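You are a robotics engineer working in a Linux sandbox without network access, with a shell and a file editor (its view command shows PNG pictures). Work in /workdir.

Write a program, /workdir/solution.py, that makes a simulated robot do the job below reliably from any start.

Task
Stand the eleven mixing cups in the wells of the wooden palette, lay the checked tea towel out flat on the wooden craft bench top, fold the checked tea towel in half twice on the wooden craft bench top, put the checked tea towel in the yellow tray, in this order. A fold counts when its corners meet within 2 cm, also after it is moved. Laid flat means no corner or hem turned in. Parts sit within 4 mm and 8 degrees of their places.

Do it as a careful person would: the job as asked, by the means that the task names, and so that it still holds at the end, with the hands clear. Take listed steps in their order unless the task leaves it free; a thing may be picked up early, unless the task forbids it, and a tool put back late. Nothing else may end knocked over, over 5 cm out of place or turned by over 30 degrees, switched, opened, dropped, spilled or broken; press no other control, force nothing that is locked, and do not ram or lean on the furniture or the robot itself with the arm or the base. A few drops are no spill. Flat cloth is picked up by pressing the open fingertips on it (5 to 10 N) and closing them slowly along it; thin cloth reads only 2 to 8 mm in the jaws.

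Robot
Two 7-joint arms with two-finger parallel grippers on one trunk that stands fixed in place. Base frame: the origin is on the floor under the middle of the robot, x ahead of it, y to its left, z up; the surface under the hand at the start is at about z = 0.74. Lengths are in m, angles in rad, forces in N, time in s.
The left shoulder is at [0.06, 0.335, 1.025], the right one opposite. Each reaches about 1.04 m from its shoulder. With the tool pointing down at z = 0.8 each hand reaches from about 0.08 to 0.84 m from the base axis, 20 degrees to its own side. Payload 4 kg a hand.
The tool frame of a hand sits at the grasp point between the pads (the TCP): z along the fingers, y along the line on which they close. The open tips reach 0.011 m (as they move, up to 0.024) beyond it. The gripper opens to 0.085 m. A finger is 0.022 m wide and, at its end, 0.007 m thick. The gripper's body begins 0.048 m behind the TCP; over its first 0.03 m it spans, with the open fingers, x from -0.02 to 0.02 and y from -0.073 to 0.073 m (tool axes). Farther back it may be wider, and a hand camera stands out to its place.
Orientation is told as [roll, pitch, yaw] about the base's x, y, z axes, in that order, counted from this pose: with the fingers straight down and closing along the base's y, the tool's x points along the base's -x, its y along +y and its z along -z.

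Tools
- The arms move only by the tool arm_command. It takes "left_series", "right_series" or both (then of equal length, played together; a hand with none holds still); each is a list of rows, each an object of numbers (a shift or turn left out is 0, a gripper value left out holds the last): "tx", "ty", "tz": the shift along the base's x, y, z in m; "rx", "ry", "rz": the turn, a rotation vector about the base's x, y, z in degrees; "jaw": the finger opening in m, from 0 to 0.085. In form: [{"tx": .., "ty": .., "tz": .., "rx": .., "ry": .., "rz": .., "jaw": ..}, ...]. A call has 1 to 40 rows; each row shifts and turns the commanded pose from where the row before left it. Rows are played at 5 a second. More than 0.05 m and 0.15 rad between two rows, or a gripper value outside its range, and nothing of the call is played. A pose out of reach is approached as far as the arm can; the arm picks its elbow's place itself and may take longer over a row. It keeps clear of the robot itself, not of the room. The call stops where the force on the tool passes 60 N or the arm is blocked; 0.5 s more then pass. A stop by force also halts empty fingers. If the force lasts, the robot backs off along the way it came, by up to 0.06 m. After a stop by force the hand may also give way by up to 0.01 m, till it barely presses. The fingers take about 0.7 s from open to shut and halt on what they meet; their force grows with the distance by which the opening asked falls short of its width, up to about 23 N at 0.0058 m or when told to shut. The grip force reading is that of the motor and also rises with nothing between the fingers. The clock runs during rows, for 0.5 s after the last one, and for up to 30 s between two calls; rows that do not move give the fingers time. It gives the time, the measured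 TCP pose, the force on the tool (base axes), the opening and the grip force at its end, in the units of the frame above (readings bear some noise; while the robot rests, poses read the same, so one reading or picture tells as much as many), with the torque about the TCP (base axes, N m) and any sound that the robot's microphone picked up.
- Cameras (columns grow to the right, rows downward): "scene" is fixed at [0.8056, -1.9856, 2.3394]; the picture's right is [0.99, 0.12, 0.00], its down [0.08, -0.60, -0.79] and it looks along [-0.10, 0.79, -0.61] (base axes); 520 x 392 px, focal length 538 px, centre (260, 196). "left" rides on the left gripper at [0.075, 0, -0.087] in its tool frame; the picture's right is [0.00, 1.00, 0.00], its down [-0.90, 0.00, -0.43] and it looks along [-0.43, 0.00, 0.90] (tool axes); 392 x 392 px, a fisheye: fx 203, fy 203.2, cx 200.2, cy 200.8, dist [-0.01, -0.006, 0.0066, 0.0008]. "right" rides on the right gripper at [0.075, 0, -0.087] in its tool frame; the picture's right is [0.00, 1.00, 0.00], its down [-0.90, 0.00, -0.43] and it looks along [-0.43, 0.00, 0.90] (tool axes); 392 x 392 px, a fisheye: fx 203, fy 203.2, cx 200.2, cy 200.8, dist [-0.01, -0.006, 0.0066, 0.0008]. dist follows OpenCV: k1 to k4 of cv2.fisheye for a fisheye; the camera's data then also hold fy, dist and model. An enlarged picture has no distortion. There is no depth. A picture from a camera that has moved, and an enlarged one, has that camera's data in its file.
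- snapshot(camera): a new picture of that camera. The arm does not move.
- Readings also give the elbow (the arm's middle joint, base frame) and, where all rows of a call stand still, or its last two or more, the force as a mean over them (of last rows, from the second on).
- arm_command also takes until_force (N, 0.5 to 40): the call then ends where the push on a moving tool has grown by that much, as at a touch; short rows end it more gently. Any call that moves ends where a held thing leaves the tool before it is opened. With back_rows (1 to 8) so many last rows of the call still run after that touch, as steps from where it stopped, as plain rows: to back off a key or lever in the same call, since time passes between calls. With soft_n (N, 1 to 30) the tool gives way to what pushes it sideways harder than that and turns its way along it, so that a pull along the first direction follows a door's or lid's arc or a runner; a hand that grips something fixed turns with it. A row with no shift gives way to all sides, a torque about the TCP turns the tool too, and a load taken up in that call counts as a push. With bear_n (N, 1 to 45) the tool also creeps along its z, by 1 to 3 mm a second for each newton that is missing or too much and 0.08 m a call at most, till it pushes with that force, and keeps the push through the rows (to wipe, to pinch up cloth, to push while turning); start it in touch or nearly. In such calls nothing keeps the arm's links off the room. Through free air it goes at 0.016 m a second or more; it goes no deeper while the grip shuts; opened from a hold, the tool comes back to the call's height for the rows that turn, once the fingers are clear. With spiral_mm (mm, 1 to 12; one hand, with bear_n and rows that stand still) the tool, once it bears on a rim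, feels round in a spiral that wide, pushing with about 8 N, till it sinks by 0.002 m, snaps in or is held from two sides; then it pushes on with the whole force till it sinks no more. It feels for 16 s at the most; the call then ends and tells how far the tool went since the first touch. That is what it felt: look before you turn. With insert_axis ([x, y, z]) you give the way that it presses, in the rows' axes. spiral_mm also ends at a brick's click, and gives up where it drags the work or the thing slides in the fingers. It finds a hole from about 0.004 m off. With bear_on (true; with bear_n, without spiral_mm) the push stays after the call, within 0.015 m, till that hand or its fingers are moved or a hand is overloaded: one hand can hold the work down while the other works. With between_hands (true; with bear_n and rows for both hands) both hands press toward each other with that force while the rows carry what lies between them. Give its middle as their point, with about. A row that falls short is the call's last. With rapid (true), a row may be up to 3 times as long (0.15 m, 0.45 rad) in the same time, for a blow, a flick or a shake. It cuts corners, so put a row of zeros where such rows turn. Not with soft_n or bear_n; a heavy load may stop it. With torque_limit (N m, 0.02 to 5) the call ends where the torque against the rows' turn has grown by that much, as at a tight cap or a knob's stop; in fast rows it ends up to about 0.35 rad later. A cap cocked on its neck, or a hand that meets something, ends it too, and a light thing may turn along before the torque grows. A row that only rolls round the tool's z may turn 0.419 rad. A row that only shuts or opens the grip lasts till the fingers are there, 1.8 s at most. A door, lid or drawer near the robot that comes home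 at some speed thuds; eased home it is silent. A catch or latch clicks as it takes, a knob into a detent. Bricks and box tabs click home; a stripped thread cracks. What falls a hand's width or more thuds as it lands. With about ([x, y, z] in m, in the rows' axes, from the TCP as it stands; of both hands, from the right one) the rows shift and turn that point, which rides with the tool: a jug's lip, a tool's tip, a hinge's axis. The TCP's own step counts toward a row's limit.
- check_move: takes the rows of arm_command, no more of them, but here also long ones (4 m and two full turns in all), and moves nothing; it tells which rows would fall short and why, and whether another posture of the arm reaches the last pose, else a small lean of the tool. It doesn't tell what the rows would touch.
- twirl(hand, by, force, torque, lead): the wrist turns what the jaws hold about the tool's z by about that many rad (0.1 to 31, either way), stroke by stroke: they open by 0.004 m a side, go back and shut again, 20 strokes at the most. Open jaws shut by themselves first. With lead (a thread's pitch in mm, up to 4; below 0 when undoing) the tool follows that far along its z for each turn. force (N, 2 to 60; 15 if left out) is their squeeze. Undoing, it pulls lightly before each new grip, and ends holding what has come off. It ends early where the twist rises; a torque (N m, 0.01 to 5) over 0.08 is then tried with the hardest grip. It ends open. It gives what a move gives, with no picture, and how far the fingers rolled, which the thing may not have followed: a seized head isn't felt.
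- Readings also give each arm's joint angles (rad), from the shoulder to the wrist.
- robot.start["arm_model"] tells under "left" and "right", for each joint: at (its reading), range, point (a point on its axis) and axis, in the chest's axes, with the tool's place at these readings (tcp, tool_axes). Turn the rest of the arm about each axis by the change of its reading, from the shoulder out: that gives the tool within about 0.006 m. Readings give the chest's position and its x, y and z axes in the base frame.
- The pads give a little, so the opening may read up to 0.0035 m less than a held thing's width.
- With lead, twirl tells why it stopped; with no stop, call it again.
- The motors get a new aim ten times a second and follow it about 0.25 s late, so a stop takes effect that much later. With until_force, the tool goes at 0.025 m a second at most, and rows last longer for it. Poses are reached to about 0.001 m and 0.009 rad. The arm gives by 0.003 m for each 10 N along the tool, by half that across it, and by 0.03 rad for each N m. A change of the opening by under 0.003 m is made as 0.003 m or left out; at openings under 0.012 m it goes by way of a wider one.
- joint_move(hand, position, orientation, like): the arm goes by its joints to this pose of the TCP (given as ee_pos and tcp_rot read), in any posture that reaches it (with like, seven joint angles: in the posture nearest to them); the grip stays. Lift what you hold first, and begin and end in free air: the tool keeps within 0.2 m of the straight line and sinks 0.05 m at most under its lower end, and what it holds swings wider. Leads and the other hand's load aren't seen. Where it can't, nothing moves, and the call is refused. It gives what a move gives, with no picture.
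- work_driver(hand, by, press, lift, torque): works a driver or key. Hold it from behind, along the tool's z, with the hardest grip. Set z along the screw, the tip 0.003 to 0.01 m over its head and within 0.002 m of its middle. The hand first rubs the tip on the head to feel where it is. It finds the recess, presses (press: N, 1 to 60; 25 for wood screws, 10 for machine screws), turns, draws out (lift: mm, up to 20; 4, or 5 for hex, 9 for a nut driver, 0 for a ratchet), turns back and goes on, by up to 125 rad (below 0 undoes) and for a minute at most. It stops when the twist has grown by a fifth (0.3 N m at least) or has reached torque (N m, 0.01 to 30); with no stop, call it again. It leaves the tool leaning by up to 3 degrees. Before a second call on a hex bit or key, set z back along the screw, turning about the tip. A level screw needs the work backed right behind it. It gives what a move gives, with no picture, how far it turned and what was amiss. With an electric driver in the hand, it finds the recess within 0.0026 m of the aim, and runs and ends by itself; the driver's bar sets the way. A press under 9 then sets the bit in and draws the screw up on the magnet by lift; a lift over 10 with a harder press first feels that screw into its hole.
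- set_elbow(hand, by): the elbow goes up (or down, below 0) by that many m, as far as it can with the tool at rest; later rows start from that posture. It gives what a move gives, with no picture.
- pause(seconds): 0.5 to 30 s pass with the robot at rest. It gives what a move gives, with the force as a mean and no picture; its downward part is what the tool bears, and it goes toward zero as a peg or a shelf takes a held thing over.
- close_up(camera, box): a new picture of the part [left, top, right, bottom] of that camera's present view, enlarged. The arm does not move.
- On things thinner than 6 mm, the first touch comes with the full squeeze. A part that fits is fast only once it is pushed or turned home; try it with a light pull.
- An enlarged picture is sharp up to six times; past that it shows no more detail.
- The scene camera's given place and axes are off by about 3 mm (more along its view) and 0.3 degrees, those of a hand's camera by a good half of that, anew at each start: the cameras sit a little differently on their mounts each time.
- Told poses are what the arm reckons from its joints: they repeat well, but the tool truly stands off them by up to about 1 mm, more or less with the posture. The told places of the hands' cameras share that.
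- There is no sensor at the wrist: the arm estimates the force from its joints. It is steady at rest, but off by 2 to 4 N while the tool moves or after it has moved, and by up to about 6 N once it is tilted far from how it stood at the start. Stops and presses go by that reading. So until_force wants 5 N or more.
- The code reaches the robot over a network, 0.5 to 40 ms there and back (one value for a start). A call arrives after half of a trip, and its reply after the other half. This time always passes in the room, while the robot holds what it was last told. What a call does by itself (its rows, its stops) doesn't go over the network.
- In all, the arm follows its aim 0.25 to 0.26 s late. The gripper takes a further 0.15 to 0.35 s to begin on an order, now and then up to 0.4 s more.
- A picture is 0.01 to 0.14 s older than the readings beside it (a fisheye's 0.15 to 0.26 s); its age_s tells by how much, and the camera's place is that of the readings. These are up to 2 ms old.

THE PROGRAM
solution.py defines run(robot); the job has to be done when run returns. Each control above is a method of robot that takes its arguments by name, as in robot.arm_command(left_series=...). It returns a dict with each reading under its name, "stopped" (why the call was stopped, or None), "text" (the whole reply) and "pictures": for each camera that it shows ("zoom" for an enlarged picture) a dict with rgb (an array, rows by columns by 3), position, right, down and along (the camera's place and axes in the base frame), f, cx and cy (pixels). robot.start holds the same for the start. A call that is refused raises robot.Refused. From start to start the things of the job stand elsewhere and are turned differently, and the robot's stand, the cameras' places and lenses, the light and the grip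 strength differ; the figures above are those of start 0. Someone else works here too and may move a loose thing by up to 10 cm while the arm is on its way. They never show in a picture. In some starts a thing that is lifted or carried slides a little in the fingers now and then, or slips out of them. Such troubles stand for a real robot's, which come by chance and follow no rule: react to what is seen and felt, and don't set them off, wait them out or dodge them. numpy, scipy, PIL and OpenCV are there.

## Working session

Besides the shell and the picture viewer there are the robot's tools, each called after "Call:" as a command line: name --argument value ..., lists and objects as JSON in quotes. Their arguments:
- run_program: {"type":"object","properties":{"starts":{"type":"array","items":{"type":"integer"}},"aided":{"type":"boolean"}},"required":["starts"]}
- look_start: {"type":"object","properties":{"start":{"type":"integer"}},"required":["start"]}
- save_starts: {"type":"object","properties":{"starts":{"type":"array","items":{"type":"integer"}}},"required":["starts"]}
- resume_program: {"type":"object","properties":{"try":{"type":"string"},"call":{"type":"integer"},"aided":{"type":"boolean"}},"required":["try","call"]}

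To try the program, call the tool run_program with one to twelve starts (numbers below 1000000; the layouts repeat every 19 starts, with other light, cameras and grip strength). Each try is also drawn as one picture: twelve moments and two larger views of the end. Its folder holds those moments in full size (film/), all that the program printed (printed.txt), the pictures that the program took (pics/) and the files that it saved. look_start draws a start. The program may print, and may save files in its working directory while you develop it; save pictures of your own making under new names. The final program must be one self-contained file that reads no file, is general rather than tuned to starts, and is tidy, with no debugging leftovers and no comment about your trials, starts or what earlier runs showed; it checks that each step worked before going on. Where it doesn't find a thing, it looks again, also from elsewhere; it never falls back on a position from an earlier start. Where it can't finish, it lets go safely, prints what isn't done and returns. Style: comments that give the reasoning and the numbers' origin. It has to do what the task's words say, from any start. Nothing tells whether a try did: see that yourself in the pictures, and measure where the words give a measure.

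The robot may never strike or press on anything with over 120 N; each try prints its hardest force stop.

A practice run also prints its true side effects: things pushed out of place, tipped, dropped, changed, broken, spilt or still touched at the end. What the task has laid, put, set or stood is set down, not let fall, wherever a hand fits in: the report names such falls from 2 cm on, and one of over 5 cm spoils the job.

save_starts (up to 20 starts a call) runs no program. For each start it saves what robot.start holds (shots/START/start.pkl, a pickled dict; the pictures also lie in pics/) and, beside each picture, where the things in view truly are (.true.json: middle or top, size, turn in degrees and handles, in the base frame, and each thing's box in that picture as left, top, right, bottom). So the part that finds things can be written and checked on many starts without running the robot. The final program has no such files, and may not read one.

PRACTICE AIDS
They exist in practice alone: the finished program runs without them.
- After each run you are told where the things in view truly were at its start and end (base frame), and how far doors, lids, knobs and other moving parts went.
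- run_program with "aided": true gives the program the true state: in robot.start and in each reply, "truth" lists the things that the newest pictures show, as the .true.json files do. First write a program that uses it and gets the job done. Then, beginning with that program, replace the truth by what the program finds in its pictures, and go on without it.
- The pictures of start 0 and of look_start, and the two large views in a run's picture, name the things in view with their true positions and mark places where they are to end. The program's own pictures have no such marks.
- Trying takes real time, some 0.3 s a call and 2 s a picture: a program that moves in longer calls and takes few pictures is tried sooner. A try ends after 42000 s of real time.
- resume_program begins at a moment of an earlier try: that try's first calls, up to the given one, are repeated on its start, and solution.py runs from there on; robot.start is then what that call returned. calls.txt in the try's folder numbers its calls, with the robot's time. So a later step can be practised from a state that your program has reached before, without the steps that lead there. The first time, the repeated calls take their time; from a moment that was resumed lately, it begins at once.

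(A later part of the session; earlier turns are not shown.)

```bash
cd /workdir && cat src/p0*.py src/p1*.py
```

```text
"""Stand eleven mixing cups in a palette, then spread, fold and put away a tea towel.

Everything is found with the two hand cameras: the scene camera stands somewhere else at
each start and may see next to nothing. Their pictures are projected onto level planes of
known height, which gives metric top views without any depth.

Lengths are in m, forces in N and angles in degrees, unless a comment says otherwise.
"""
import itertools
from dataclasses import dataclass, replace
from functools import cached_property

import cv2
import numpy as np
from scipy import ndimage
from scipy.optimize import least_squares, minimize
from scipy.spatial.transform import Rotation

HANDS = ("left", "right")
SIDE = {"left": 1, "right": -1}
OTHER = {"left": "right", "right": "left"}
UP = np.array([0.0, 0.0, 1.0])
BENCH_Z = 0.74  # from the robot's data sheet


class Trouble(Exception):
    """A step did not go as planned; the caller may look again and retry."""


class Slipped(Trouble):
    """What a hand held has left its fingers."""


class OutOfSight(Trouble):
    """A picture does not show what it was taken for."""


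def report(trouble):
    print(f"Trying again, because {trouble}.")
    log('TROUBLE', trouble)  # DEV


def unit(vector):
    vector = np.asarray(vector, float)
    return vector / max(np.linalg.norm(vector), 1e-12)


def direction(angle):
    """The level unit vector at this angle from the base's x."""
    return np.array([np.cos(np.radians(angle)), np.sin(np.radians(angle))])


def bearing(vector):
    return float(np.degrees(np.arctan2(vector[1], vector[0])))


def wrap(angle, about=0.0, period=360.0):
    """The equivalent of an angle that lies nearest to `about`."""
    return about + (angle - about + period / 2) % period - period / 2


def cross(a, b):
    return a[0] * b[1] - a[1] * b[0]


def at_height(xy, z):
    xy = np.asarray(xy, float)[..., :2]
    return np.concatenate([xy, np.full(xy.shape[:-1] + (1,), z)], axis=-1)


def climb(score, start, steps):
    """The parameters near `start` at which a score is highest; `steps` are the first strides."""
    simplex = np.vstack([np.zeros(len(steps)), np.eye(len(steps))])
    best = minimize(lambda x: -score(start + x * steps), simplex[0], method="Nelder-Mead",
                    options={"initial_simplex": simplex, "xatol": 0.03, "fatol": 1.0})
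    return start + best.x * steps
# ----------------------------------------------------------------------------------------
# Arms
#
# A pose is [x, y, z, heading, lean about x, lean about y] of the TCP. With no lean the
# fingers point down, the camera sits towards the heading and the jaws close across it.
# The heading is never wrapped, so a path cannot wind the wrist the wrong way round.
# ----------------------------------------------------------------------------------------

SHOULDER = {hand: np.array([0.06, 0.335 * SIDE[hand], 1.025]) for hand in HANDS}
UPPER_ARM, FOREARM, WRIST_TO_TCP = 0.421, 0.314, 0.310  # between the arm model's joints
WRIST_SPANS = 0.265, 0.722  # shoulder to wrist; the elbow's range allows 0.244 to 0.735
FINGER_WIDTH, FINGER_THICKNESS, JAW_MAX = 0.022, 0.007, 0.085
CAMERA_IN_TOOL = np.array([0.075, 0.0, -0.087])
ROW_KEYS = ("tx", "ty", "tz", "rx", "ry", "rz")
ROW_SHIFT, ROW_TURN, CALL_ROWS = 0.04, 8.3, 40  # inside arm_command's limits


def tip_length(opening):
    """How far the fingertips reach beyond the TCP: they swing on an arc, fitted to the
    data sheet's 0.024 m when shut and 0.011 m when open."""
    return 0.024 - 0.055 + np.sqrt(0.055 ** 2 - (opening / 2 - 0.007) ** 2)


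SHUT_TIP = (0.0, 0.0, tip_length(0.0))


def tool_axes(pose):
    lean = Rotation.from_rotvec([pose[4], pose[5], 0.0], degrees=True)
    turn = Rotation.from_euler("z", pose[3], degrees=True)
    return (lean * turn).as_matrix() @ np.diag([1.0, -1.0, -1.0])


def tool_pose(point, heading, lean=0.0, towards=None, offset=(0.0, 0.0, 0.0)):
    """The pose that puts `offset` (tool frame) at `point`, with the fingers swung by `lean`
    from straight down towards a bearing (by default the heading)."""
    x, y = lean * direction(heading if towards is None else towards)
    pose = np.array([0.0, 0.0, 0.0, heading, y, -x])
    pose[:3] = np.asarray(point, float) - tool_axes(pose) @ np.asarray(offset, float)
    return pose


def pose_of(position, axes, near_heading):
    """The pose that has these tool axes."""
    up = -axes[:, 2]
    lean = unit([-up[1], up[0], 0.0]) * np.arccos(np.clip(up[2], -1.0, 1.0))
    heading = bearing(Rotation.from_rotvec(-lean).apply(axes[:, 0]))
    return np.array([*position, wrap(heading, near_heading), *np.degrees(lean[:2])])


def shifted(pose, x=0.0, y=0.0, z=0.0):
    return pose + np.array([x, y, z, 0.0, 0.0, 0.0])


def azimuth(hand, point):
    """The heading at which the last joint is in the middle of its range."""
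    return bearing(np.asarray(point)[:2] - SHOULDER[hand][:2])


def wrist_offset(hand, pose):
    return pose[:3] - WRIST_TO_TCP * tool_axes(pose)[:, 2] - SHOULDER[hand]


def elbow_offset(wrist):
    """Where the elbow is when it points upward; both as seen from the shoulder."""
    span, along = np.linalg.norm(wrist), unit(wrist)
    cosine = min((UPPER_ARM ** 2 + span ** 2 - FOREARM ** 2) / (2 * UPPER_ARM * span), 1.0)
    return UPPER_ARM * (cosine * along + np.sqrt(1 - cosine ** 2) * unit(UP - along[2] * along))


def wrist_angles(hand, pose):
    """With the elbow up: how far the wrist is bent, and how far its last joint is turned."""
    wrist = wrist_offset(hand, pose)
    x, y, z = unit(wrist - elbow_offset(wrist)) @ tool_axes(pose)
    return bearing((z, np.hypot(x, y))), wrap(bearing((x, y)), pose[3] - azimuth(hand, pose))


def in_reach(hand, pose):
    """Whether elbow and wrist stay short of their ends; the wrist's is at 117 degrees."""
    span = np.linalg.norm(wrist_offset(hand, pose))
    return WRIST_SPANS[0] < span < WRIST_SPANS[1] and wrist_angles(hand, pose)[0] < 109


def clearance(poses):
    """The gap between the two arms, whose own guard lets the cameras touch. Each arm is a
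    chain of balls of 0.045 m radius; the one for the camera reaches 0.095 m from the axis."""
    balls = []
    for hand, pose in poses.items():
        wrist = wrist_offset(hand, pose)
        palm, camera = pose[:3] + [[0.0, 0.0, -0.05], [0.05, 0.0, -0.1]] @ tool_axes(pose).T
        joints = [palm, SHOULDER[hand] + wrist, SHOULDER[hand] + elbow_offset(wrist), SHOULDER[hand]]
        balls.append(np.vstack([camera, *(np.linspace(a, b, 12) for a, b in zip(joints, joints[1:]))]))
    return np.linalg.norm(balls[0][:, None] - balls[1], axis=-1).min() - 2 * 0.045


def drawn_in(hand, pose):
    """The nearest pose that the elbow's range allows: the straight way between two poses in
    reach may leave it."""
    wrist = wrist_offset(hand, pose)
    return shifted(pose, *(unit(wrist) * np.clip(np.linalg.norm(wrist), *WRIST_SPANS) - wrist))


def reaching_pose(hand, point, heading, offset):
    """A pose in free air, leaning away from the shoulder no more than the reach demands."""
    for lean in sorted(range(-40, 65, 5), key=abs):
        pose = tool_pose(point, heading, lean, azimuth(hand, point), offset)
        if in_reach(hand, pose):
            return pose
    raise Trouble(f"the {hand} hand cannot reach {np.round(point, 2)}")


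class Arms:
    """Absolute moves on top of arm_command's relative rows."""

    def __init__(self, robot):
        self.robot = robot
        self.readings = robot.start
        self.aim = {}      # the commanded pose, which the robot does not tell
        self.samples = {}  # how many readings that estimate rests on
        self.still = True
        if "t" not in self.readings: self.readings = robot.pause(seconds=0.5)  # DEV
        for hand in HANDS:
            self.resync(hand, 0.0)

    def call(self, control, **arguments):
        try:
            reply = getattr(self.robot, control)(**arguments)
        except self.robot.Refused as refusal:
            raise Trouble(f"{control} was refused: {refusal}") from refusal
        if "t" in reply:
            self.readings, self.still = reply, control == "pause"
        dev_call(control, arguments, reply)  # DEV
        return reply

    @property
    def time(self):
        return self.readings["t"]

    def opening(self, hand):
        return self.readings[f"{hand}_gripper_width"]

    def force(self, hand):
        return np.array(self.readings[f"{hand}_wrist_force"])

    def pose(self, hand, near_heading=None):
        """The measured pose."""
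        told = Rotation.from_euler("xyz", self.readings[f"{hand}_tcp_rot"]).as_matrix()
        return pose_of(self.readings[f"{hand}_ee_pos"], told @ np.diag([-1.0, 1.0, -1.0]),
                       self.aim[hand][3] if near_heading is None else near_heading)

    def resync(self, hand, near_heading=None):
        self.aim[hand] = self.pose(hand, near_heading)
        self.samples[hand] = 0

    def rows(self, paths, shift, turn):
        """Rows through the hands' waypoints, in step, and the pose that each row aims at."""
        aims = {hand: [self.aim[hand]] for hand in paths}
        for waypoints in zip(*(np.atleast_2d(path) for path in paths.values())):
            legs = [goal - aims[hand][-1] for hand, goal in zip(paths, waypoints)]
            need = max(max(np.linalg.norm(leg[:3]) / shift,
                           (abs(leg[3]) + np.linalg.norm(leg[4:])) / turn) for leg in legs)
            for hand, goal in zip(paths, waypoints):
                poses = np.linspace(aims[hand][-1], goal, int(need) + 2)[1:]
                aims[hand].extend(drawn_in(hand, pose) for pose in poses)
        rows = {hand: [] for hand in paths}
        for hand, poses in aims.items():
            for a, b in zip(poses, poses[1:]):
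                swing = Rotation.from_matrix(tool_axes(b) @ tool_axes(a).T)
                values = [*(b - a)[:3], *swing.as_rotvec(degrees=True)]
                rows[hand].append(dict(zip(ROW_KEYS, map(float, values))))
        return rows, aims

    def can_move(self, paths):
        rows, _ = self.rows(paths, 0.3, 45.0)
        reply = self.call("check_move", **{f"{hand}_series": rows[hand] for hand in paths})
        return not any("would fall short" in key for key in reply)

    def move(self, paths, jaw=None, step=ROW_SHIFT, rapid=False, **options):
        """Take each hand through its waypoints. Returns False if until_force ended the
        move, and raises Trouble if anything else kept a hand from arriving."""
        # Rapid rows turn no faster than others, since that would swing the elbow out.
        rows, aims = self.rows(paths, 2.5 * step if rapid else step, ROW_TURN)
        if rapid:
            options["rapid"] = True
            for hand in paths:
                self.raise_elbow(hand)
        for hand in paths:
            width = jaw.get(hand) if isinstance(jaw, dict) else jaw
            if width is not None:
                rows[hand][0]["jaw"] = float(width)
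        for first in range(0, len(next(iter(rows.values()))), CALL_ROWS):
            part = {f"{hand}_series": rows[hand][first:first + CALL_ROWS] for hand in paths}
            reply = self.call("arm_command", **part, **options)
            why = reply["stopped"] or next((f"{key}: {reply[key]}" for key in reply
                                            if "out of reach" in key), None)
            if why:
                for hand in paths:
                    passed = np.array(aims[hand][first:first + CALL_ROWS + 1])[:, 3]
                    self.resync(hand, (passed.min() + passed.max()) / 2)
                if "as much as was asked" in why:
                    return False
                raise (Slipped if "left the tool" in why else Trouble)(why)
        for hand in paths:
            if "bear_n" in options:  # the tool has crept off the path
                self.samples[hand] = 0
            # Readings scatter by 1 mm about the commanded pose, so they are averaged.
            goal = aims[hand][-1]
            self.samples[hand] = min(self.samples[hand] + 1, 6)
            self.aim[hand] = goal + (self.pose(hand, goal[3]) - goal) / self.samples[hand]
        return True

    def raise_elbow(self, hand):
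        """The elbow drifts as the arm picks its own posture, and a wall may stand 0.2 m beside it."""
        upright = SHOULDER[hand] + elbow_offset(wrist_offset(hand, self.pose(hand)))
        if np.linalg.norm(self.readings[f"{hand}_elbow"] - upright) > 0.08:
            log('  elbow', hand, self.readings[f"{hand}_elbow"] - upright)  # DEV
            self.call("set_elbow", hand=hand, by=0.1)

    def shift(self, hands, x=0.0, y=0.0, z=0.0, **options):
        return self.move({hand: shifted(self.aim[hand], x, y, z) for hand in hands}, **options)

    def set_jaws(self, hands, *widths, **options):
        """One standing row for each of the widths."""
        rows = [{"jaw": float(width)} for width in widths]
        reply = self.call("arm_command", **{f"{hand}_series": rows for hand in hands}, **options)
        if options or reply["stopped"]:
            for hand in hands:
                self.resync(hand)

    def settle(self):
        """Pictures are 0.25 s old, and that long before a move ends the hand is still under way."""
        if not self.still:
            self.call("pause", seconds=0.7)

    def is_flipped(self, hand):
        """Whether the wrist has bent through straight, which turns its range round."""
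        return np.cos(self.readings[f"{hand}_joint angles"][4]) < -0.5

    def go_home(self, hand):
        """Into a known posture, elbow up and every rolling joint near the middle of its
        range: the arms may start with the wrist wound almost to either of its ends."""
        self.call("joint_move", hand=hand, position=[0.42, 0.335 * SIDE[hand], 1.08],
                  orientation=[0.0, 0.0, np.pi], like=[0.0, 0.2, 0.0, 1.6, 0.0, 1.3, 0.0])
        self.resync(hand, 0.0)
```

```bash
cd /workdir && cat dev/y9.py dev/e5.py dev/e6.py dev/l658.sh dev/build.py dev/y3.py dev/y7.py; ls dev
```

```text
# resume experiments on 036_start658 call 400 (strip; c1 on top at the near right)
def setup(robot):
    global _T0
    _T0=_time.time()
    eyes=Eyes(Arms(robot)); arms=eyes.arms
    eyes.cast={'right':np.array([0.0251,0.0492]),'left':np.array([0.1237,0.1046])}
    for h in HANDS: arms.resync(h,-45*SIDE[h]); eyes.snapshot(h)
    job=TowelJob.__new__(TowelJob); job.eyes=eyes; job.done=set()
    job.lane=Lane(0.298,-0.244,Rectangle(np.array([0.5277,0.3811]),0,TRAY_SIZE)); job.hands=ClothHands(eyes,job.lane)
    job.tray_home=Rectangle(np.array([0.5298,0.2889]),28.6,TRAY_SIZE); job.tray_aside=job.lane.tray
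    DEV['C0']=corners(); DEV['arms']=arms
    return job
def corners(): return np.array(true_thing('tea towel')['own_corners'])[[1,0,3,2]]*1000
def moved(tag):
    a=DEV['arms']; D=(corners()-DEV['C0']).round().astype(int)
    log('MOVED',tag,'y',D[:,1],'x',D[:,0],'w',[round(a.opening(h)*1000,1) for h in HANDS],'F',[round(a.force(h)[2]) for h in HANDS],'tip',[round((a.pose(h)[2]-tip_length(a.opening(h))-BENCH_Z)*1000,1) for h in HANDS])
def stack(tag):
    C=corners(); D=(C[1:]-C[0]).round().astype(int)
    log('STACK',tag,'gap',round(np.linalg.norm(C[:,None]-C,axis=-1).max()),'u',D[:,0],'v',D[:,1],'z',D[:,2],'w',[round(DEV['arms'].opening(h)*1000,1) for h in HANDS])
def zoom_at(eyes,h,p,r,tag):
    pic=eyes.snapshot(h); u,v=project(pic,p); w=max(203*r/np.linalg.norm(p-pic['position']),20)
    if w<u<392-w and w<v<392-w: hand_shot(eyes.arms,h,tag,[float(x) for x in (u-w,v-w,u+w,v+w)])
def run(robot):
    import traceback
    try: experiment(setup(robot))
    except Exception: log('CRASH',traceback.format_exc())
def experiment(job):
    hands=job.hands; arms=hands.arms
    grips=[Grip('left',np.array([0.5153,-0.0398]),direction(1),np.zeros(2),0.072,heading=1,lean=0),Grip('right',np.array([0.3832,-0.041]),direction(181),np.zeros(2),0.072,heading=181,lean=-10)]
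    hands.approach(grips); moved('down')
    arms.set_jaws(HANDS,*[0.072]*6,bear_n=9); moved('pressed')
    W=np.linspace(0.072,0,15)[1:]
    for i in range(0,14,2):
        arms.call('arm_command',**{h+'_series':[dict(tz=-0.0001,jaw=float(w)) for w in W[i:i+2]] for h in HANDS},bear_n=9); moved(i)
        for h in HANDS: hand_shot(arms,h,'p',(80,110,320,290))
def raise_and_grip(hands,grips,stop,up):
    arms=hands.arms; w0=grips[0].opening
    hands.approach(grips)
    W=np.linspace(w0,stop,round((w0-stop)/0.005)+1)[1:]
    arms.call('arm_command',**{h+'_series':[dict(jaw=w0)]*6+[dict(tz=-0.0001,jaw=float(w)) for w in W] for h in HANDS},bear_n=9); moved('arch')
    for h in HANDS: arms.resync(h)
    arms.shift(HANDS,z=up); moved('up')
    for h in HANDS: hand_shot(arms,h,'p',(80,110,320,290))
    arms.call('arm_command',**{h+'_series':[dict(tz=0.0001,jaw=float(w)) for w in np.linspace(stop,0,5)[1:]]+[dict(jaw=0)]*3 for h in HANDS}); moved('shut')
    for g in grips: hands.held[g.hand]=g
    for h in HANDS: hand_shot(arms,h,'p',(80,110,320,290))
def experiment(job):
    hands=job.hands; arms=hands.arms; w=P['w']; way=direction(90); tilt=P['tilt']
    ends=np.array([[0.3832,-0.041],[0.5153,-0.0398]])+P.get('off',0); end=np.array([0.45,-0.009]); half=TOWEL_WIDTH/2
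    line, hanging = np.mean(ends, axis=0), half - 0.025
    start = end - (hanging + FOLD_DRAG) * way
    lifting = [(line + (0.15 + 0.85 * share) * (start - line), hanging + 0.035, share * 25, share) for share in np.linspace(0, 1, 3)]
    laying = [(start + 0.02 * way, hanging + 0.006,25), (start + 0.08 * way, hanging - 0.025,25),(end - 0.05 * way, 0.03,25), (end - 0.03 * way, 0.018,25), (end, 0.018,25),(end+0.02*way,0.008,tilt),(end+0.05*way,0.008,tilt)]
    ridge=hands.plan_ridge(ends,w,way,lifting+laying)
    raise_and_grip(hands,ridge.grips,P['stop'],P['up'])
    hands.carry(ridge,lifting); stack('hang')
    if P.get('short'): return
    hand_shot(arms,'right','hang',(70,60,330,320))
    for a,b in ((0,2),(2,3),(3,5),(5,7)):
        hands.carry(ridge,laying[a:b]); stack(f'lay{b}'); hand_shot(arms,'right','lay',(70,60,330,320))
    hands.leave(ridge); stack('left'); hands.look(end-0.02*way,0.3)
cd /workdir; d=$(ls -d runs/*_start658 | tail -1); date; grep -v "TRUE\|\] look\| tips " $d/log.txt | cut -c1-170; python3 dev/flow.py ${1:-0.6} $d/v*.jpg
import sys,glob
parts=[open(f).read().strip('\n') for f in sorted(glob.glob('/workdir/src/p*.py'))]
s='\n\n\n'.join(parts)+'\n'
if sys.argv[1:]==['final']:
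    s=''.join(l for l in s.splitlines(True) if not l.rstrip().endswith('# DEV'))
else:
    open('/workdir/dev/sol.py','w').write(s+open('/workdir/dev/hooks.py').read().replace("open('log.txt','a',buffering=1)","__import__('sys').stdout"))
    s+=open('/workdir/dev/hooks.py').read()+''.join(open(f).read() for f in sys.argv[1:])
compile(s,'solution.py','exec')
open('/workdir/solution.py','w').write(s)

_run=run
def run(robot):
    import traceback
    DEV['budget']=BUDGET
    try:
        _run(robot); log('JOB END')
        while _time.time()-_T0<BUDGET-1800: DEV['towel'].do()
    except OutOfTime: log('END budget')
    except Exception: log('CRASH',traceback.format_exc()); raise
BUDGET=7000

# towel only on the layouts with no cup in the lane (starts >= 600), else the whole job
_run=run
def run(robot):
    import traceback
    DEV['budget']=BUDGET
    try:
        if START>=600 and START%19 in (1,2,4,5,6,8,9,11,16,18):
            eyes=Eyes(Arms(robot))
            for h in HANDS[::-1]: eyes.arms.go_home(h); eyes.balance(h)
            eyes.arms.move({"left": resting_pose("left")}, rapid=True)
            board,view=find_board(eyes)
            DEV['towel']=TowelJob(eyes,board,near_edge(view),set()); DEV['towel'].do()
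        else: _run(robot)
        log('DONE')
        while _time.time()-_T0<BUDGET-1000: DEV['towel'].do()
    except OutOfTime: log('END budget')
    except Exception: log('CRASH',traceback.format_exc()); raise
BUDGET=4200
after_flat.py
boards.py
brief.py
build.py
cfg.sh
corners.py
creases.py
e1.py
e2.py
e3.py
e4.py
e5.py
e6.py
ed.py
flow.py
gaps.py
hang1.py
hooks.py
kin.py
l610.sh
l658.sh
last.sh
layers.py
mock.py
mont.py
packets.py
pick.sh
sol.py
summ.py
t_blunt.py
t_class.py
t_corner.py
t_cup.py
t_deep.py
t_edge.py
t_elbow.py
t_flat.py
t_gap.py
t_gap2.py
t_pat.py
t_ridge.py
t_spots.py
t_sv.py
tips.py
vis.py
x1.py
x2.py
x3.py
x4.py
x_base.py
y1.py
y2.py
y3.py
y4.py
y5.py
y6.py
y7.py
y8.py
y9.py
z1.py
z2.py
```

```bash
cd /workdir && cat dev/layers.py && python3 dev/layers.py 019 026 027 036; for r in 037 038; do grep -v "TRUE\|\] look\| tips " runs/${r}_start658/log.txt | cut -c1-170; done
```

```text
# true corners of each packet relative to the top one, in layer order; with the pinch readings
import sys,glob,re,numpy as np
from numpy import array
np.set_printoptions(linewidth=200,suppress=True,legacy='1.25')
def C(l): return np.array(eval(l[l.index('[['):l.index(']]')+2]))
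for d in sorted(sum((glob.glob(f'/workdir/runs/{r}_*') for r in sys.argv[1:]),[])):
    L=open(d+'/log.txt').read().splitlines()
    for i,l in enumerate(L):
        if '== fold 2' not in l: continue
        s=C([x for x in L[:i] if 'TRUE' in x][-1]); k=max(np.argsort(s[:,1])[:2],key=lambda k:s[k,2]); o=[k,k^1,k^2,k^3]
        R=L[i+1:i+25]; R=R[:next((j for j,x in enumerate(R) if 'RESULT' in x or 'TROUBLE' in x),25)]
        T=[C(x)[o] for x in R if 'TRUE' in x]; P=[eval(x.split('pinched')[1]) for x in R if 'pinched' in x]; W=[eval(x.split('lifted')[1]) for x in R if 'lifted' in x]
        W+=[eval(x[x.rindex('['):]) for x in R if ' tips ' in x]
        if len(T)<3: continue
        far=np.argsort([-p[1][0] for p in P[0]]); f=lambda a:' '.join(f'{v*1000:3.0f}' for v in a)
        g=np.linalg.norm(T[-1][:,None]-T[-1],axis=-1).max()
        print(d[-12:].replace('_start','/'),l.split()[0][1:].rjust(3),f'g{g*1000:3.0f} w',' '.join('/'.join(f'{w[j]*1000:.1f}' for j in far) for w in [[p[2] for p in P[0]]]+W[:2]),'F','/'.join(f'{P[0][j][3][2]:2.0f}' for j in far),'| hang dz',f(T[0][1:,2]-T[0][0,2]),'| v',f(T[-1][1:,1]-T[-1][0,1]),'| u',f(T[-1][1:,0]-T[-1][0,0]))
/019/81  29 g 12 w 5.9/7.7 3.3/5.5 3.3/5.3 F  8/ 9 | hang dz -15 -16 -14 | v  -9  -8   0 | u   2   2   0
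026/570 441 g 16 w 5.3/5.5 4.3/4.3 4.3/4.3 F 10/ 9 | hang dz -14 -26 -21 | v  -6  -3   9 | u  -8  -4  -7
026/574 376 g 62 w 5.1/8.0 4.8/7.0 4.8/7.0 F  8/ 9 | hang dz   1 -54 -10 | v   8 -22   9 | u  -7  47  -5
026/578 320 g 65 w 6.0/6.8 6.0/5.6 4.8/5.2 F  9/11 | hang dz -15 -12  27 | v -11  10  46 | u  -2   9 -33
027/609 166 g 44 w 3.1/4.3 3.1/4.3 3.1/3.9 F  9/ 9 | hang dz -35  -9  -6 | v -32  -1  10 | u  11   2  -2
027/612 138 g 26 w 9.9/4.4 3.5/4.4 3.5/4.4 F  9/ 9 | hang dz  -4  -3  -1 | v   1   7  18 | u  -3 -10 -18
027/614 124 g 10 w 4.0/4.4 3.5/4.4 3.5/4.4 F 10/ 9 | hang dz -14 -18 -16 | v   2   3   9 | u  -4   2  -4
027/616 199 g 24 w 9.5/6.5 6.1/3.4 3.0/3.4 F 10/11 | hang dz -13 -18 -15 | v -10  -4   4 | u -22   1  -2
027/617 209 g 30 w 4.7/4.0 4.0/3.5 4.0/3.5 F  9/ 9 | hang dz  -7 -31 -10 | v  -2  -7   3 | u   3  27  -1
027/619 149 g280 w 55.2/52.4 55.2/54.7 55.2/54.7 F -1/ 4 | hang dz  -2  -2   0 | v  -3 277 273 | u  -2   7   8
027/624 191 g 43 w 9.7/3.9 9.4/3.9 9.0/3.9 F  9/10 | hang dz  -7 -21   3 | v  -2 -10  31 | u   4  -6   6
027/626 228 g302 w 58.9/68.8 61.2/60.0 61.2/59.7 F  4/-2 | hang dz  -3  -3  -3 | v -10 278 287 | u  17 -36 -38
027/633 213 g 13 w 4.8/5.3 4.4/4.8 4.4/4.8 F 10/ 8 | hang dz  -9  -8  -7 | v  -2   2  11 | u  -1   2  -1
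036/648 446 g 31 w 5.1/3.5 2.7/3.5 2.7/3.5 F  8/10 | hang dz -20  -8  -4 | v -10   5  18 | u   3  -4 -11
036/649 360 g 16 w 6.5/5.3 3.2/4.3 3.2/4.3 F  8/12 | hang dz -17 -11  -9 | v  -9   3   7 | u  -3  -6  -6
036/653 422 g 30 w 2.8/5.6 2.8/2.8 2.8/2.8 F  9/ 9 | hang dz  -7 -39  -6 | v  -5  12  15 | u  -2  22  -8
036/653 649 g 99 w 4.8/8.7 2.8/8.1 2.8/2.5 F  8/ 9 | hang dz -39 -33 -12 | v -36  35  -3 | u  50  93   6
036/654 344 g 35 w 4.4/4.4 4.0/4.4 4.0/4.4 F 10/ 9 | hang dz -24  -7  -6 | v -19   6  14 | u   3  -4  -9
036/654 570 g 23 w 4.0/5.2 4.0/4.8 4.0/4.8 F  9/10 | hang dz  -8 -12  -4 | v  -3   0  19 | u   3   3  -1
036/656 357 g 33 w 3.2/7.7 3.2/4.1 3.2/4.1 F  8/ 9 | hang dz  19  18  18 | v  16  32  22 | u  -6  -8  -9
036/656 484 g 34 w 4.4/6.0 4.4/3.2 4.4/3.2 F 10/ 8 | hang dz -14 -21  -3 | v  -9 -11  20 | u  13  12  -1
036/656 628 g 23 w 6.5/7.1 4.4/4.1 4.1/4.1 F  9/ 9 | hang dz -13 -19  -8 | v  -7 -10  12 | u   2   5   0
036/657 341 g 14 w 5.6/7.2 3.6/4.4 3.2/4.4 F  9/ 9 | hang dz  -7  -8  -5 | v   1   3  12 | u  -2   2  -3
036/657 658 g 47 w 6.4/3.2 3.2/3.2 3.2/3.2 F  9/10 | hang dz -33  -3  -4 | v -31   4  14 | u   9   2  -6
036/658 400 g 28 w 4.8/4.0 3.2/3.6 3.2/3.6 F  9/10 | hang dz  -3 -21  -8 | v   4 -12  13 | u  -1   9  -3
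036/658 573 g 29 w 5.2/3.6 4.8/3.6 4.8/3.6 F  9/10 | hang dz -17  -9  -6 | v -12  -1  14 | u   5   7  -7
036/659 333 g 24 w 8.0/7.6 7.6/5.7 7.6/5.7 F  9/10 | hang dz  -1 -13   5 | v   0 -10  13 | u   6   2  -5
036/661 486 g 17 w 3.2/6.1 3.2/3.5 3.2/3.5 F  9/ 8 | hang dz -19 -21 -19 | v -16 -13  -5 | u   5   1   0
036/662 342 g 30 w 4.8/7.2 3.2/4.0 3.2/3.6 F  9/ 9 | hang dz  -4 -35  -2 | v  -1   0  16 | u   5  16  -9
036/662 637 g 32 w 5.6/5.6 3.6/3.6 3.6/3.6 F  8/ 8 | hang dz -23  -7  -8 | v -14   5  13 | u   9  -1  -9
036/663 446 g 25 w 4.8/3.6 4.8/3.6 4.8/3.6 F  9/ 8 | hang dz   9  -3 -17 | v   5  14  -9 | u -13  -8   2
036/663 661 g 30 w 4.4/4.8 4.4/3.6 4.0/3.6 F  9/ 9 | hang dz -20   2  -8 | v -13   7  13 | u   5  -3 -10
[4 524s 17r] MOVED down y [0 0 0 0] x [0 0 0 0] w [72.4, 72.4] F [-1, 2] tip [5.0, 7.3]
[5 526s 40r] MOVED pressed y [0 0 0 0] x [2 2 3 2] w [72.0, 73.2] F [8, 9] tip [1.7, 3.0]
[6 528s 58r]   !! arm_command stopped in row 2 (right hand): the held thing left the tool; the commanded pose is now the measured one
[6 528s 58r] MOVED 0 y [ 8  8 -3 -3] x [1 2 6 6] w [60.0, 62.0] F [2, 2] tip [2.0, 3.7]
[9 530s 85r] MOVED 2 y [16 15 -7 -7] x [1 2 9 9] w [50.4, 51.6] F [9, 10] tip [1.8, 2.9]
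[12 531s 109r] MOVED 4 y [ 24  22 -11 -11] x [-1  0 11 10] w [39.6, 40.4] F [10, 9] tip [2.0, 2.9]
[15 533s 137r] MOVED 6 y [ 31  28 -16 -17] x [-1  0 11 11] w [28.8, 29.2] F [10, 10] tip [1.9, 3.2]
[18 534s 165r] MOVED 8 y [ 37  34 -21 -21] x [-2  0 12 11] w [18.4, 18.4] F [9, 10] tip [2.3, 2.8]
[21 536s 187r] MOVED 10 y [ 43  37 -21 -21] x [-2  0 15 14] w [8.8, 9.2] F [10, 10] tip [2.4, 3.0]
[24 538s 220r] MOVED 12 y [ 55  38 -22 -23] x [-3  0 15 14] w [3.6, 3.6] F [9, 10] tip [2.3, 3.0]
[3 0s 3r]   ridge [('left', array([ 0.5153, -0.0398]), 1, 0), ('right', array([ 0.3832, -0.041 ]), 181, -10)]
[6 528s 101r] MOVED arch y [ 28  26 -24 -25] x [1 1 5 4] w [19.6, 20.0] F [9, 11] tip [2.2, 2.8]
[7 529s 114r] MOVED up y [ 23  22 -21 -21] x [4 5 4 4] w [19.2, 19.2] F [-1, 0] tip [4.0, 6.6]
[10 546s 320r] MOVED shut y [ 28  26 -20 -29] x [ 4  5 12  6] w [3.6, 3.2] F [-1, -1] tip [4.3, 8.1]
[13 550s 373r] STACK hang gap 50 u [ 1 26  1] v [10 16 15] z [ -5 -40  -5] w [3.6, 3.2]
[15 552s 399r] STACK lay2 gap 60 u [ 0 25 -2] v [  5 -21  33] z [-3 -1 -3] w [3.6, 3.2]
[17 554s 426r] STACK lay3 gap 54 u [ 0 24 -5] v [  1 -27  19] z [-8 -6 -7] w [3.6, 3.2]
[19 555s 447r] STACK lay5 gap 54 u [ 1 25 -5] v [  0 -28  17] z [-8 -6 -7] w [3.6, 3.2]
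[21 557s 476r]   ELBOW y 0.4549
[21 557s 476r] STACK lay7 gap 51 u [ 0 24 -7] v [ -1 -30  11] z [-9 -7 -7] w [3.6, 3.2]
[24 560s 504r]   ELBOW y 0.478
[24 560s 504r] STACK left gap 51 u [ 0 24 -7] v [ -1 -30  11] z [-9 -7 -7] w [29.6, 30.4]
[24 560s 504r]   elbow left [ 0.0027  0.143  -0.0403]
```

```bash
cd /workdir && cat dev/hooks.py src/p2*.py; ls runs/037_start658 runs/038_start658
```

```text
# ---- dev hooks ----
import time as _time, pickle as _pickle
_T0=_time.time(); _LOG=open('log.txt','a',buffering=1); DEV=dict(t=0,calls=0,truth=[],n=0)
np.set_printoptions(precision=4,suppress=True,linewidth=200,legacy='1.25')
def log(*a):
    print(f"[{DEV['calls']} {DEV['t']:.0f}s {_time.time()-_T0:.0f}r]",*[round(x,4) if isinstance(x,float) else x for x in a],file=_LOG)
def dev_call(c,args,r):
    DEV['calls']+=1; DEV['t']=r.get('t',DEV['t'])
    if r.get('truth'): DEV['truth']=r['truth']
    x=[f'{k}: {v}' for k,v in r.items() if 'out of reach' in k or 'fall short' in k or 'sound' in k or 'hear' in k]
    if r.get('left_elbow',[0,0])[1]>max(DEV.get('el',0)+0.02,0.40): DEV['el']=r['left_elbow'][1]; log('  ELBOW y',DEV['el'])
    if r['stopped'] or x and c!='set_elbow': log('  !!',c,(r['stopped'] or '')[:110],*[s[:200] for s in x])
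def true_thing(name):
    return next((t for t in DEV['truth'] if name in t['name']),None)
def log_towel(tag=''):
    t=true_thing('tea towel')
    if t: log('  TRUE',tag,t['own_corners'],t['lies_open'],t['top_z'])
def dump(tag,**data):
    DEV['n']+=1; _pickle.dump(dict(data,truth=DEV['truth']),open(f"d{DEV['n']:03d}_{tag}.pkl",'wb'))
def show(tag,view,lines=(),texts=()):
    DEV['n']+=1; im=view.rgb[...,::-1].copy()
    px=lambda p: np.round((np.asarray(p)[...,:2]-view.low)[...,::-1]/view.cell).astype(np.int32)
    for pts,col in lines: cv2.polylines(im,[px(pts)],False,col,1,cv2.LINE_AA)
    for p,s in texts:
        for col,th in(((0,0,0),3),((255,255,255),1)): cv2.putText(im,s,tuple(int(v) for v in np.minimum(px(p)+4,[im.shape[1]-8*len(s),im.shape[0]-3])),0,0.45,col,th)
    cv2.imwrite(f"v{DEV['n']:03d}_{tag}_{DEV['calls']}.jpg",im)
def scene_shot(arms,p,r=0.3):
    if 'sc' not in DEV: DEV['sc']=arms.robot.start['pictures'].get('scene') or arms.call('snapshot',camera='scene')['pictures']['scene']
    c=DEV['sc']; u,v=project(c,p); w=c['f']*r/camera_coordinates(c,p)[2]
    rep=arms.call('close_up',camera='scene',box=[float(x) for x in(max(0,u-w*1.3),max(0,v-w),min(520,u+w*1.3),min(392,v+w))])
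    DEV['n']+=1; cv2.imwrite(f"v{DEV['n']:03d}_scene_{DEV['calls']}.jpg",rep['pictures']['zoom']['rgb'][...,::-1])
def hand_shot(arms,h,tag,box=(110,130,290,310)):
    rep=arms.call('close_up',camera=h,box=list(box))
    DEV['n']+=1; cv2.imwrite(f"v{DEV['n']:03d}_{tag}_{DEV['calls']}.jpg",rep['pictures']['zoom']['rgb'][...,::-1])
def dev_towel(view,pictures,lane,tag='towel'):
    dump(tag,pictures=pictures,low=view.low,high=view.xy[-1,-1],edge_x=lane.edge_x); DEV['n']-=1
    C=view.corners; t=true_thing('tea towel')
    L=[([k.point+0.02*k.hems[0],k.point,k.point+0.02*k.hems[1]],(0,160,0) if k.real else (0,255,255)) for k in C]
    L+=[([e.point+0.006*e.hems[1] for e in h.ends],(255,128,0)) for h in view.hems]
    if t: L+=[([np.array(q[:2])+0.004*direction(a) for a in range(0,361,45)],(255,0,0)) for q in t['own_corners']]
    show(tag,view,L,[(k.point,f'{k.stripes.count(1)}:{k.misfit:.2f}') for k in C if k.misfit<0.45])
    log('look',[(k.point.round(3).tolist(),k.stripes.count(1),round(k.misfit,2)) for k in C if k.misfit<0.45],'hems',list({(id(h.ends[0])):round(h.length/CHECK,1) for h in view.hems[::-1]}.values())); log_towel()
import os as _os
START=int(__import__('re').findall(r'start(\d+)',_os.getcwd())[0]) if 'start' in _os.getcwd() else -1
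RNG=np.random.default_rng(abs(START))
class OutOfTime(Exception): pass
def dev_budget():
    if _time.time()-_T0>DEV.get('budget',1e9): raise OutOfTime()
def true_cups(): return [t for t in DEV['truth'] if 'mixing' in t['name']]
def dev_true_cup(cup):
    T=sorted(true_cups(),key=lambda t:np.linalg.norm(t['centre']-cup.centre))
    if T: log('  ERR',((cup.centre-T[0]['centre'])*1000).round(1),round(cup.tilt),T[0]['tilt'])
def dev_gap(view,body,box):
    t=true_thing('tea towel'); g=None
    if t:
        C=np.array(t['own_corners']); D=np.linalg.norm(C[:,None]-C,axis=-1)*1000; g=np.sort(D[np.triu_indices(4,1)]).round()[[0,1] if view.share>0.4 else [0,2,5]]
    log('RESULT',g,'share',round(view.share,3),'body',(body*1000).round(),'box',(box*1000).round())
def dev_cups_result(eyes,cups):
    if not DEV['truth']: return log('CUPS done')
    eyes.snapshot('right'); tp=true_thing('palette')
    W=well_centres(Rectangle(np.array(tp['centre'][:2]),tp['yaw'],PALETTE_SIZE) if tp else cups.palette); T=true_cups()
    log('CUPS',len(T),bool(tp),max(np.linalg.norm(t['centre'][:2]-W,axis=1).min() for t in T),sorted({t['centre'][2] for t in T}),max(t['tilt'] for t in T))
OPT=dict(w2=[0.064,0.07],tilt3=[35],depth3=[0.03,0.04],lay=[0,2],tipw=[0.04,0.055],tilt1=[20],tilt2=[25])
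def dev_choice(k):
    o=OPT[k]; v=o[RNG.integers(len(o))]
    if len(o)>1: log('  VARIANT',k,v)
    return v
# ----------------------------------------------------------------------------------------
# Cameras and top views
# ----------------------------------------------------------------------------------------

WOOD_COLOUR = np.array([0.10, 0.18])  # the bench's redness and yellowness, if grey has none


def camera_coordinates(picture, points):
    offset = np.asarray(points, float) - picture["position"]
    return offset @ picture["right"], offset @ picture["down"], offset @ picture["along"]


def project(picture, points):
    """Pixel (column, row) of points in the base frame."""
    x, y, z = camera_coordinates(picture, points)
    if picture.get("model") == "fisheye":
        radius = np.hypot(x, y) + 1e-12
        angle = np.arctan2(radius, z)
        scale = angle * np.polyval([*picture["dist"][::-1], 1.0], angle ** 2) / radius
    else:
        scale = 1.0 / np.maximum(z, 1e-6)
    return np.stack([picture["cx"] + picture["f"] * x * scale,
                     picture["cy"] + picture.get("fy", picture["f"]) * y * scale], axis=-1)


def along_ray(eye, points, z):
    """Where the lines of sight to these points pass a height."""
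    return eye + (points - eye) * (eye[2] - z) / (eye[2] - points[..., 2:])


def colours(rgb, cast, blur=0.8):
    """Redness log(R/G), yellowness log(G/B) and log brightness. Ratios are the same in sun
    and shade, and a camera's colour cast only adds a constant to them."""
    logs = np.log(cv2.GaussianBlur(rgb.astype(np.float32), (0, 0), blur) + 4.0)
    ratios = -np.diff(logs) - np.float32(cast)
    return ratios[..., 0], ratios[..., 1], logs.max(axis=-1)


def disc(radius):
    size = 2 * max(1, round(radius)) + 1
    return cv2.getStructuringElement(cv2.MORPH_ELLIPSE, (size, size))


def opened(mask, radius):
    return cv2.morphologyEx(mask.astype(np.uint8), cv2.MORPH_OPEN, disc(radius)) > 0


def closed(mask, radius):
    return cv2.morphologyEx(mask.astype(np.uint8), cv2.MORPH_CLOSE, disc(radius)) > 0


def largest_part(mask, weight=None):
    """The connected part of a mask that is biggest, or that holds most of `weight`."""
    labels, count = ndimage.label(mask)
    sizes = ndimage.sum(mask if weight is None else weight, labels, range(1, count + 1))
    return labels == 1 + np.argmax(sizes) if count else mask


class TopView:
    """Hand camera pictures projected onto a level plane: rows run along x, columns along y.
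    Where pictures overlap, the later one wins."""

    def __init__(self, pictures, low, high, z, cell):
        self.low, self.z, self.cell = np.asarray(low, float), z, cell
        self.eye = np.asarray(pictures[-1]["position"])
        axes = [np.arange(a, b, cell) for a, b in zip(low, high)]
        self.xy = np.stack(np.meshgrid(*axes, indexing="ij"), axis=-1)
        points = at_height(self.xy, z)
        self.rgb = np.zeros(points.shape, np.uint8)
        self.seen = np.zeros(points.shape[:2], bool)
        for picture in pictures:
            pixels = project(picture, points).astype(np.float32)
            x, y, along = camera_coordinates(picture, points)
            # The hand's own fingers begin 7 degrees below the lens axis, and the fisheye's
            # image circle ends 59 degrees from it.
            good = (y < 0.12 * along) & (np.hypot(x, y) < 1.65 * along)
            good &= np.all((pixels >= 0) & (pixels <= picture["rgb"].shape[0] - 1), axis=-1)
            self.rgb[good] = cv2.remap(picture["rgb"], pixels, None, cv2.INTER_LINEAR)[good]
            self.seen |= good
        self.redness, self.yellowness, self.brightness = colours(self.rgb, pictures[-1]["cast"])

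    def sample(self, layer, xy):
        """A layer's values at points of the plane."""
        index = np.moveaxis((np.asarray(xy) - self.low) / self.cell, -1, 0)
        return ndimage.map_coordinates(layer, index, output=float, order=1, mode="nearest")

    def outline(self, mask):
        """The longest outline in a mask, counter-clockwise, a point for each cell."""
        contours, _ = cv2.findContours(mask.astype(np.uint8), cv2.RETR_EXTERNAL,
                                       cv2.CHAIN_APPROX_NONE)
        return self.low + self.cell * max(contours, key=len)[:, 0, ::-1]

    def area(self, mask):
        return np.count_nonzero(mask) * self.cell ** 2

    def at_level(self, xy, z):
        """Where something that shows at a point of this plane is, if its height is z."""
        return along_ray(self.eye, at_height(xy, self.z), z)[..., :2]


class Eyes:
    """The hand cameras."""

    def __init__(self, arms):
        self.arms = arms
        self.mount_error = {hand: np.zeros(3) for hand in HANDS}  # in the tool frame
        self.cast = {hand: np.zeros(2) for hand in HANDS}
        self.last = {}  # each camera's last snapshot, and the pose that it was taken at

    def balance(self, hand):
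        """Find the colour cast, of up to 0.1, while the hand looks down on the bench: most of
        what is a little red and yellow there is the bench itself."""
        x, y = self.arms.pose(hand)[:2]
        view = TopView([self.snapshot(hand)], (x - 0.05, y - 0.4), (x + 0.4, y + 0.4), BENCH_Z, 0.004)
        warm = view.seen & (view.redness > 0) & (view.yellowness > 0.1) & (view.yellowness < 0.45)
        self.cast[hand] += np.median([view.redness[warm], view.yellowness[warm]], axis=1) - WOOD_COLOUR
        log('cast', hand, self.cast[hand])  # DEV

    def corrected(self, hand, picture):
        error = tool_axes(self.arms.pose(hand)) @ self.mount_error[hand]
        return dict(picture, position=np.asarray(picture["position"]) - error, cast=self.cast[hand])

    def snapshot(self, hand):
        self.arms.settle()
        picture = self.corrected(hand, self.arms.call("snapshot", camera=hand)["pictures"][hand])
        self.last[hand] = picture, self.arms.pose(hand)
        return picture

    def close_up(self, hand, low, high, z):
        """An enlarged picture of a level rectangle. The camera rides on the tool, so any
        earlier snapshot tells where in the present view that lies."""
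        self.arms.settle()
        (picture, then), now = self.last[hand], self.arms.pose(hand)
        corners = at_height(list(itertools.product(*zip(low, high))), z)
        in_tool = (corners - now[:3]) @ tool_axes(now)
        pixels = project(picture, then[:3] + in_tool @ tool_axes(then).T)
        size = picture["rgb"].shape[0]
        first = np.clip(pixels.min(axis=0), 0, size - 20)
        last = np.clip(pixels.max(axis=0), first + 20, size)
        reply = self.arms.call("close_up", camera=hand, box=[*first.tolist(), *last.tolist()])
        return self.corrected(hand, reply["pictures"]["zoom"])

    def tiles(self, hand, low, high, z, count=2):
        """Close-ups that cover a level rectangle in count x count parts."""
        size = np.subtract(high, low) / count
        return [self.close_up(hand, low + size * tile, low + size * tile + size, z)
                for tile in itertools.product(range(count), repeat=2)]


def viewing_pose(hand, xy, height, heading=0.0):
    """The pose with the camera this high above a point of the bench. With the fingers down
    it sees 31 degrees to either side along the heading, and far more across it."""
    return reaching_pose(hand, at_height(xy, BENCH_Z + height), heading, CAMERA_IN_TOOL)


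def resting_pose(hand, heading=0.0):
    """Out of the other hand's way and sight."""
    return tool_pose([0.42, 0.34 if hand == "left" else -0.42, 1.03], heading)
runs/037_start658:
calls.txt
film
film.png
log.txt
pics
printed.txt
solution.py
v001_p_7.jpg
v002_p_8.jpg
v003_p_10.jpg
v004_p_11.jpg
v005_p_13.jpg
v006_p_14.jpg
v007_p_16.jpg
v008_p_17.jpg
v009_p_19.jpg
v010_p_20.jpg
v011_p_22.jpg
v012_p_23.jpg
v013_p_25.jpg
v014_p_26.jpg

runs/038_start658:
calls.txt
d010_towel.pkl
film
film.png
log.txt
pics
printed.txt
solution.py
v001_p_8.jpg
v002_p_9.jpg
v003_p_11.jpg
v004_p_12.jpg
v005_hang_14.jpg
v006_lay_16.jpg
v007_lay_18.jpg
v008_lay_20.jpg
v009_lay_22.jpg
v010_towel_32.jpg
```

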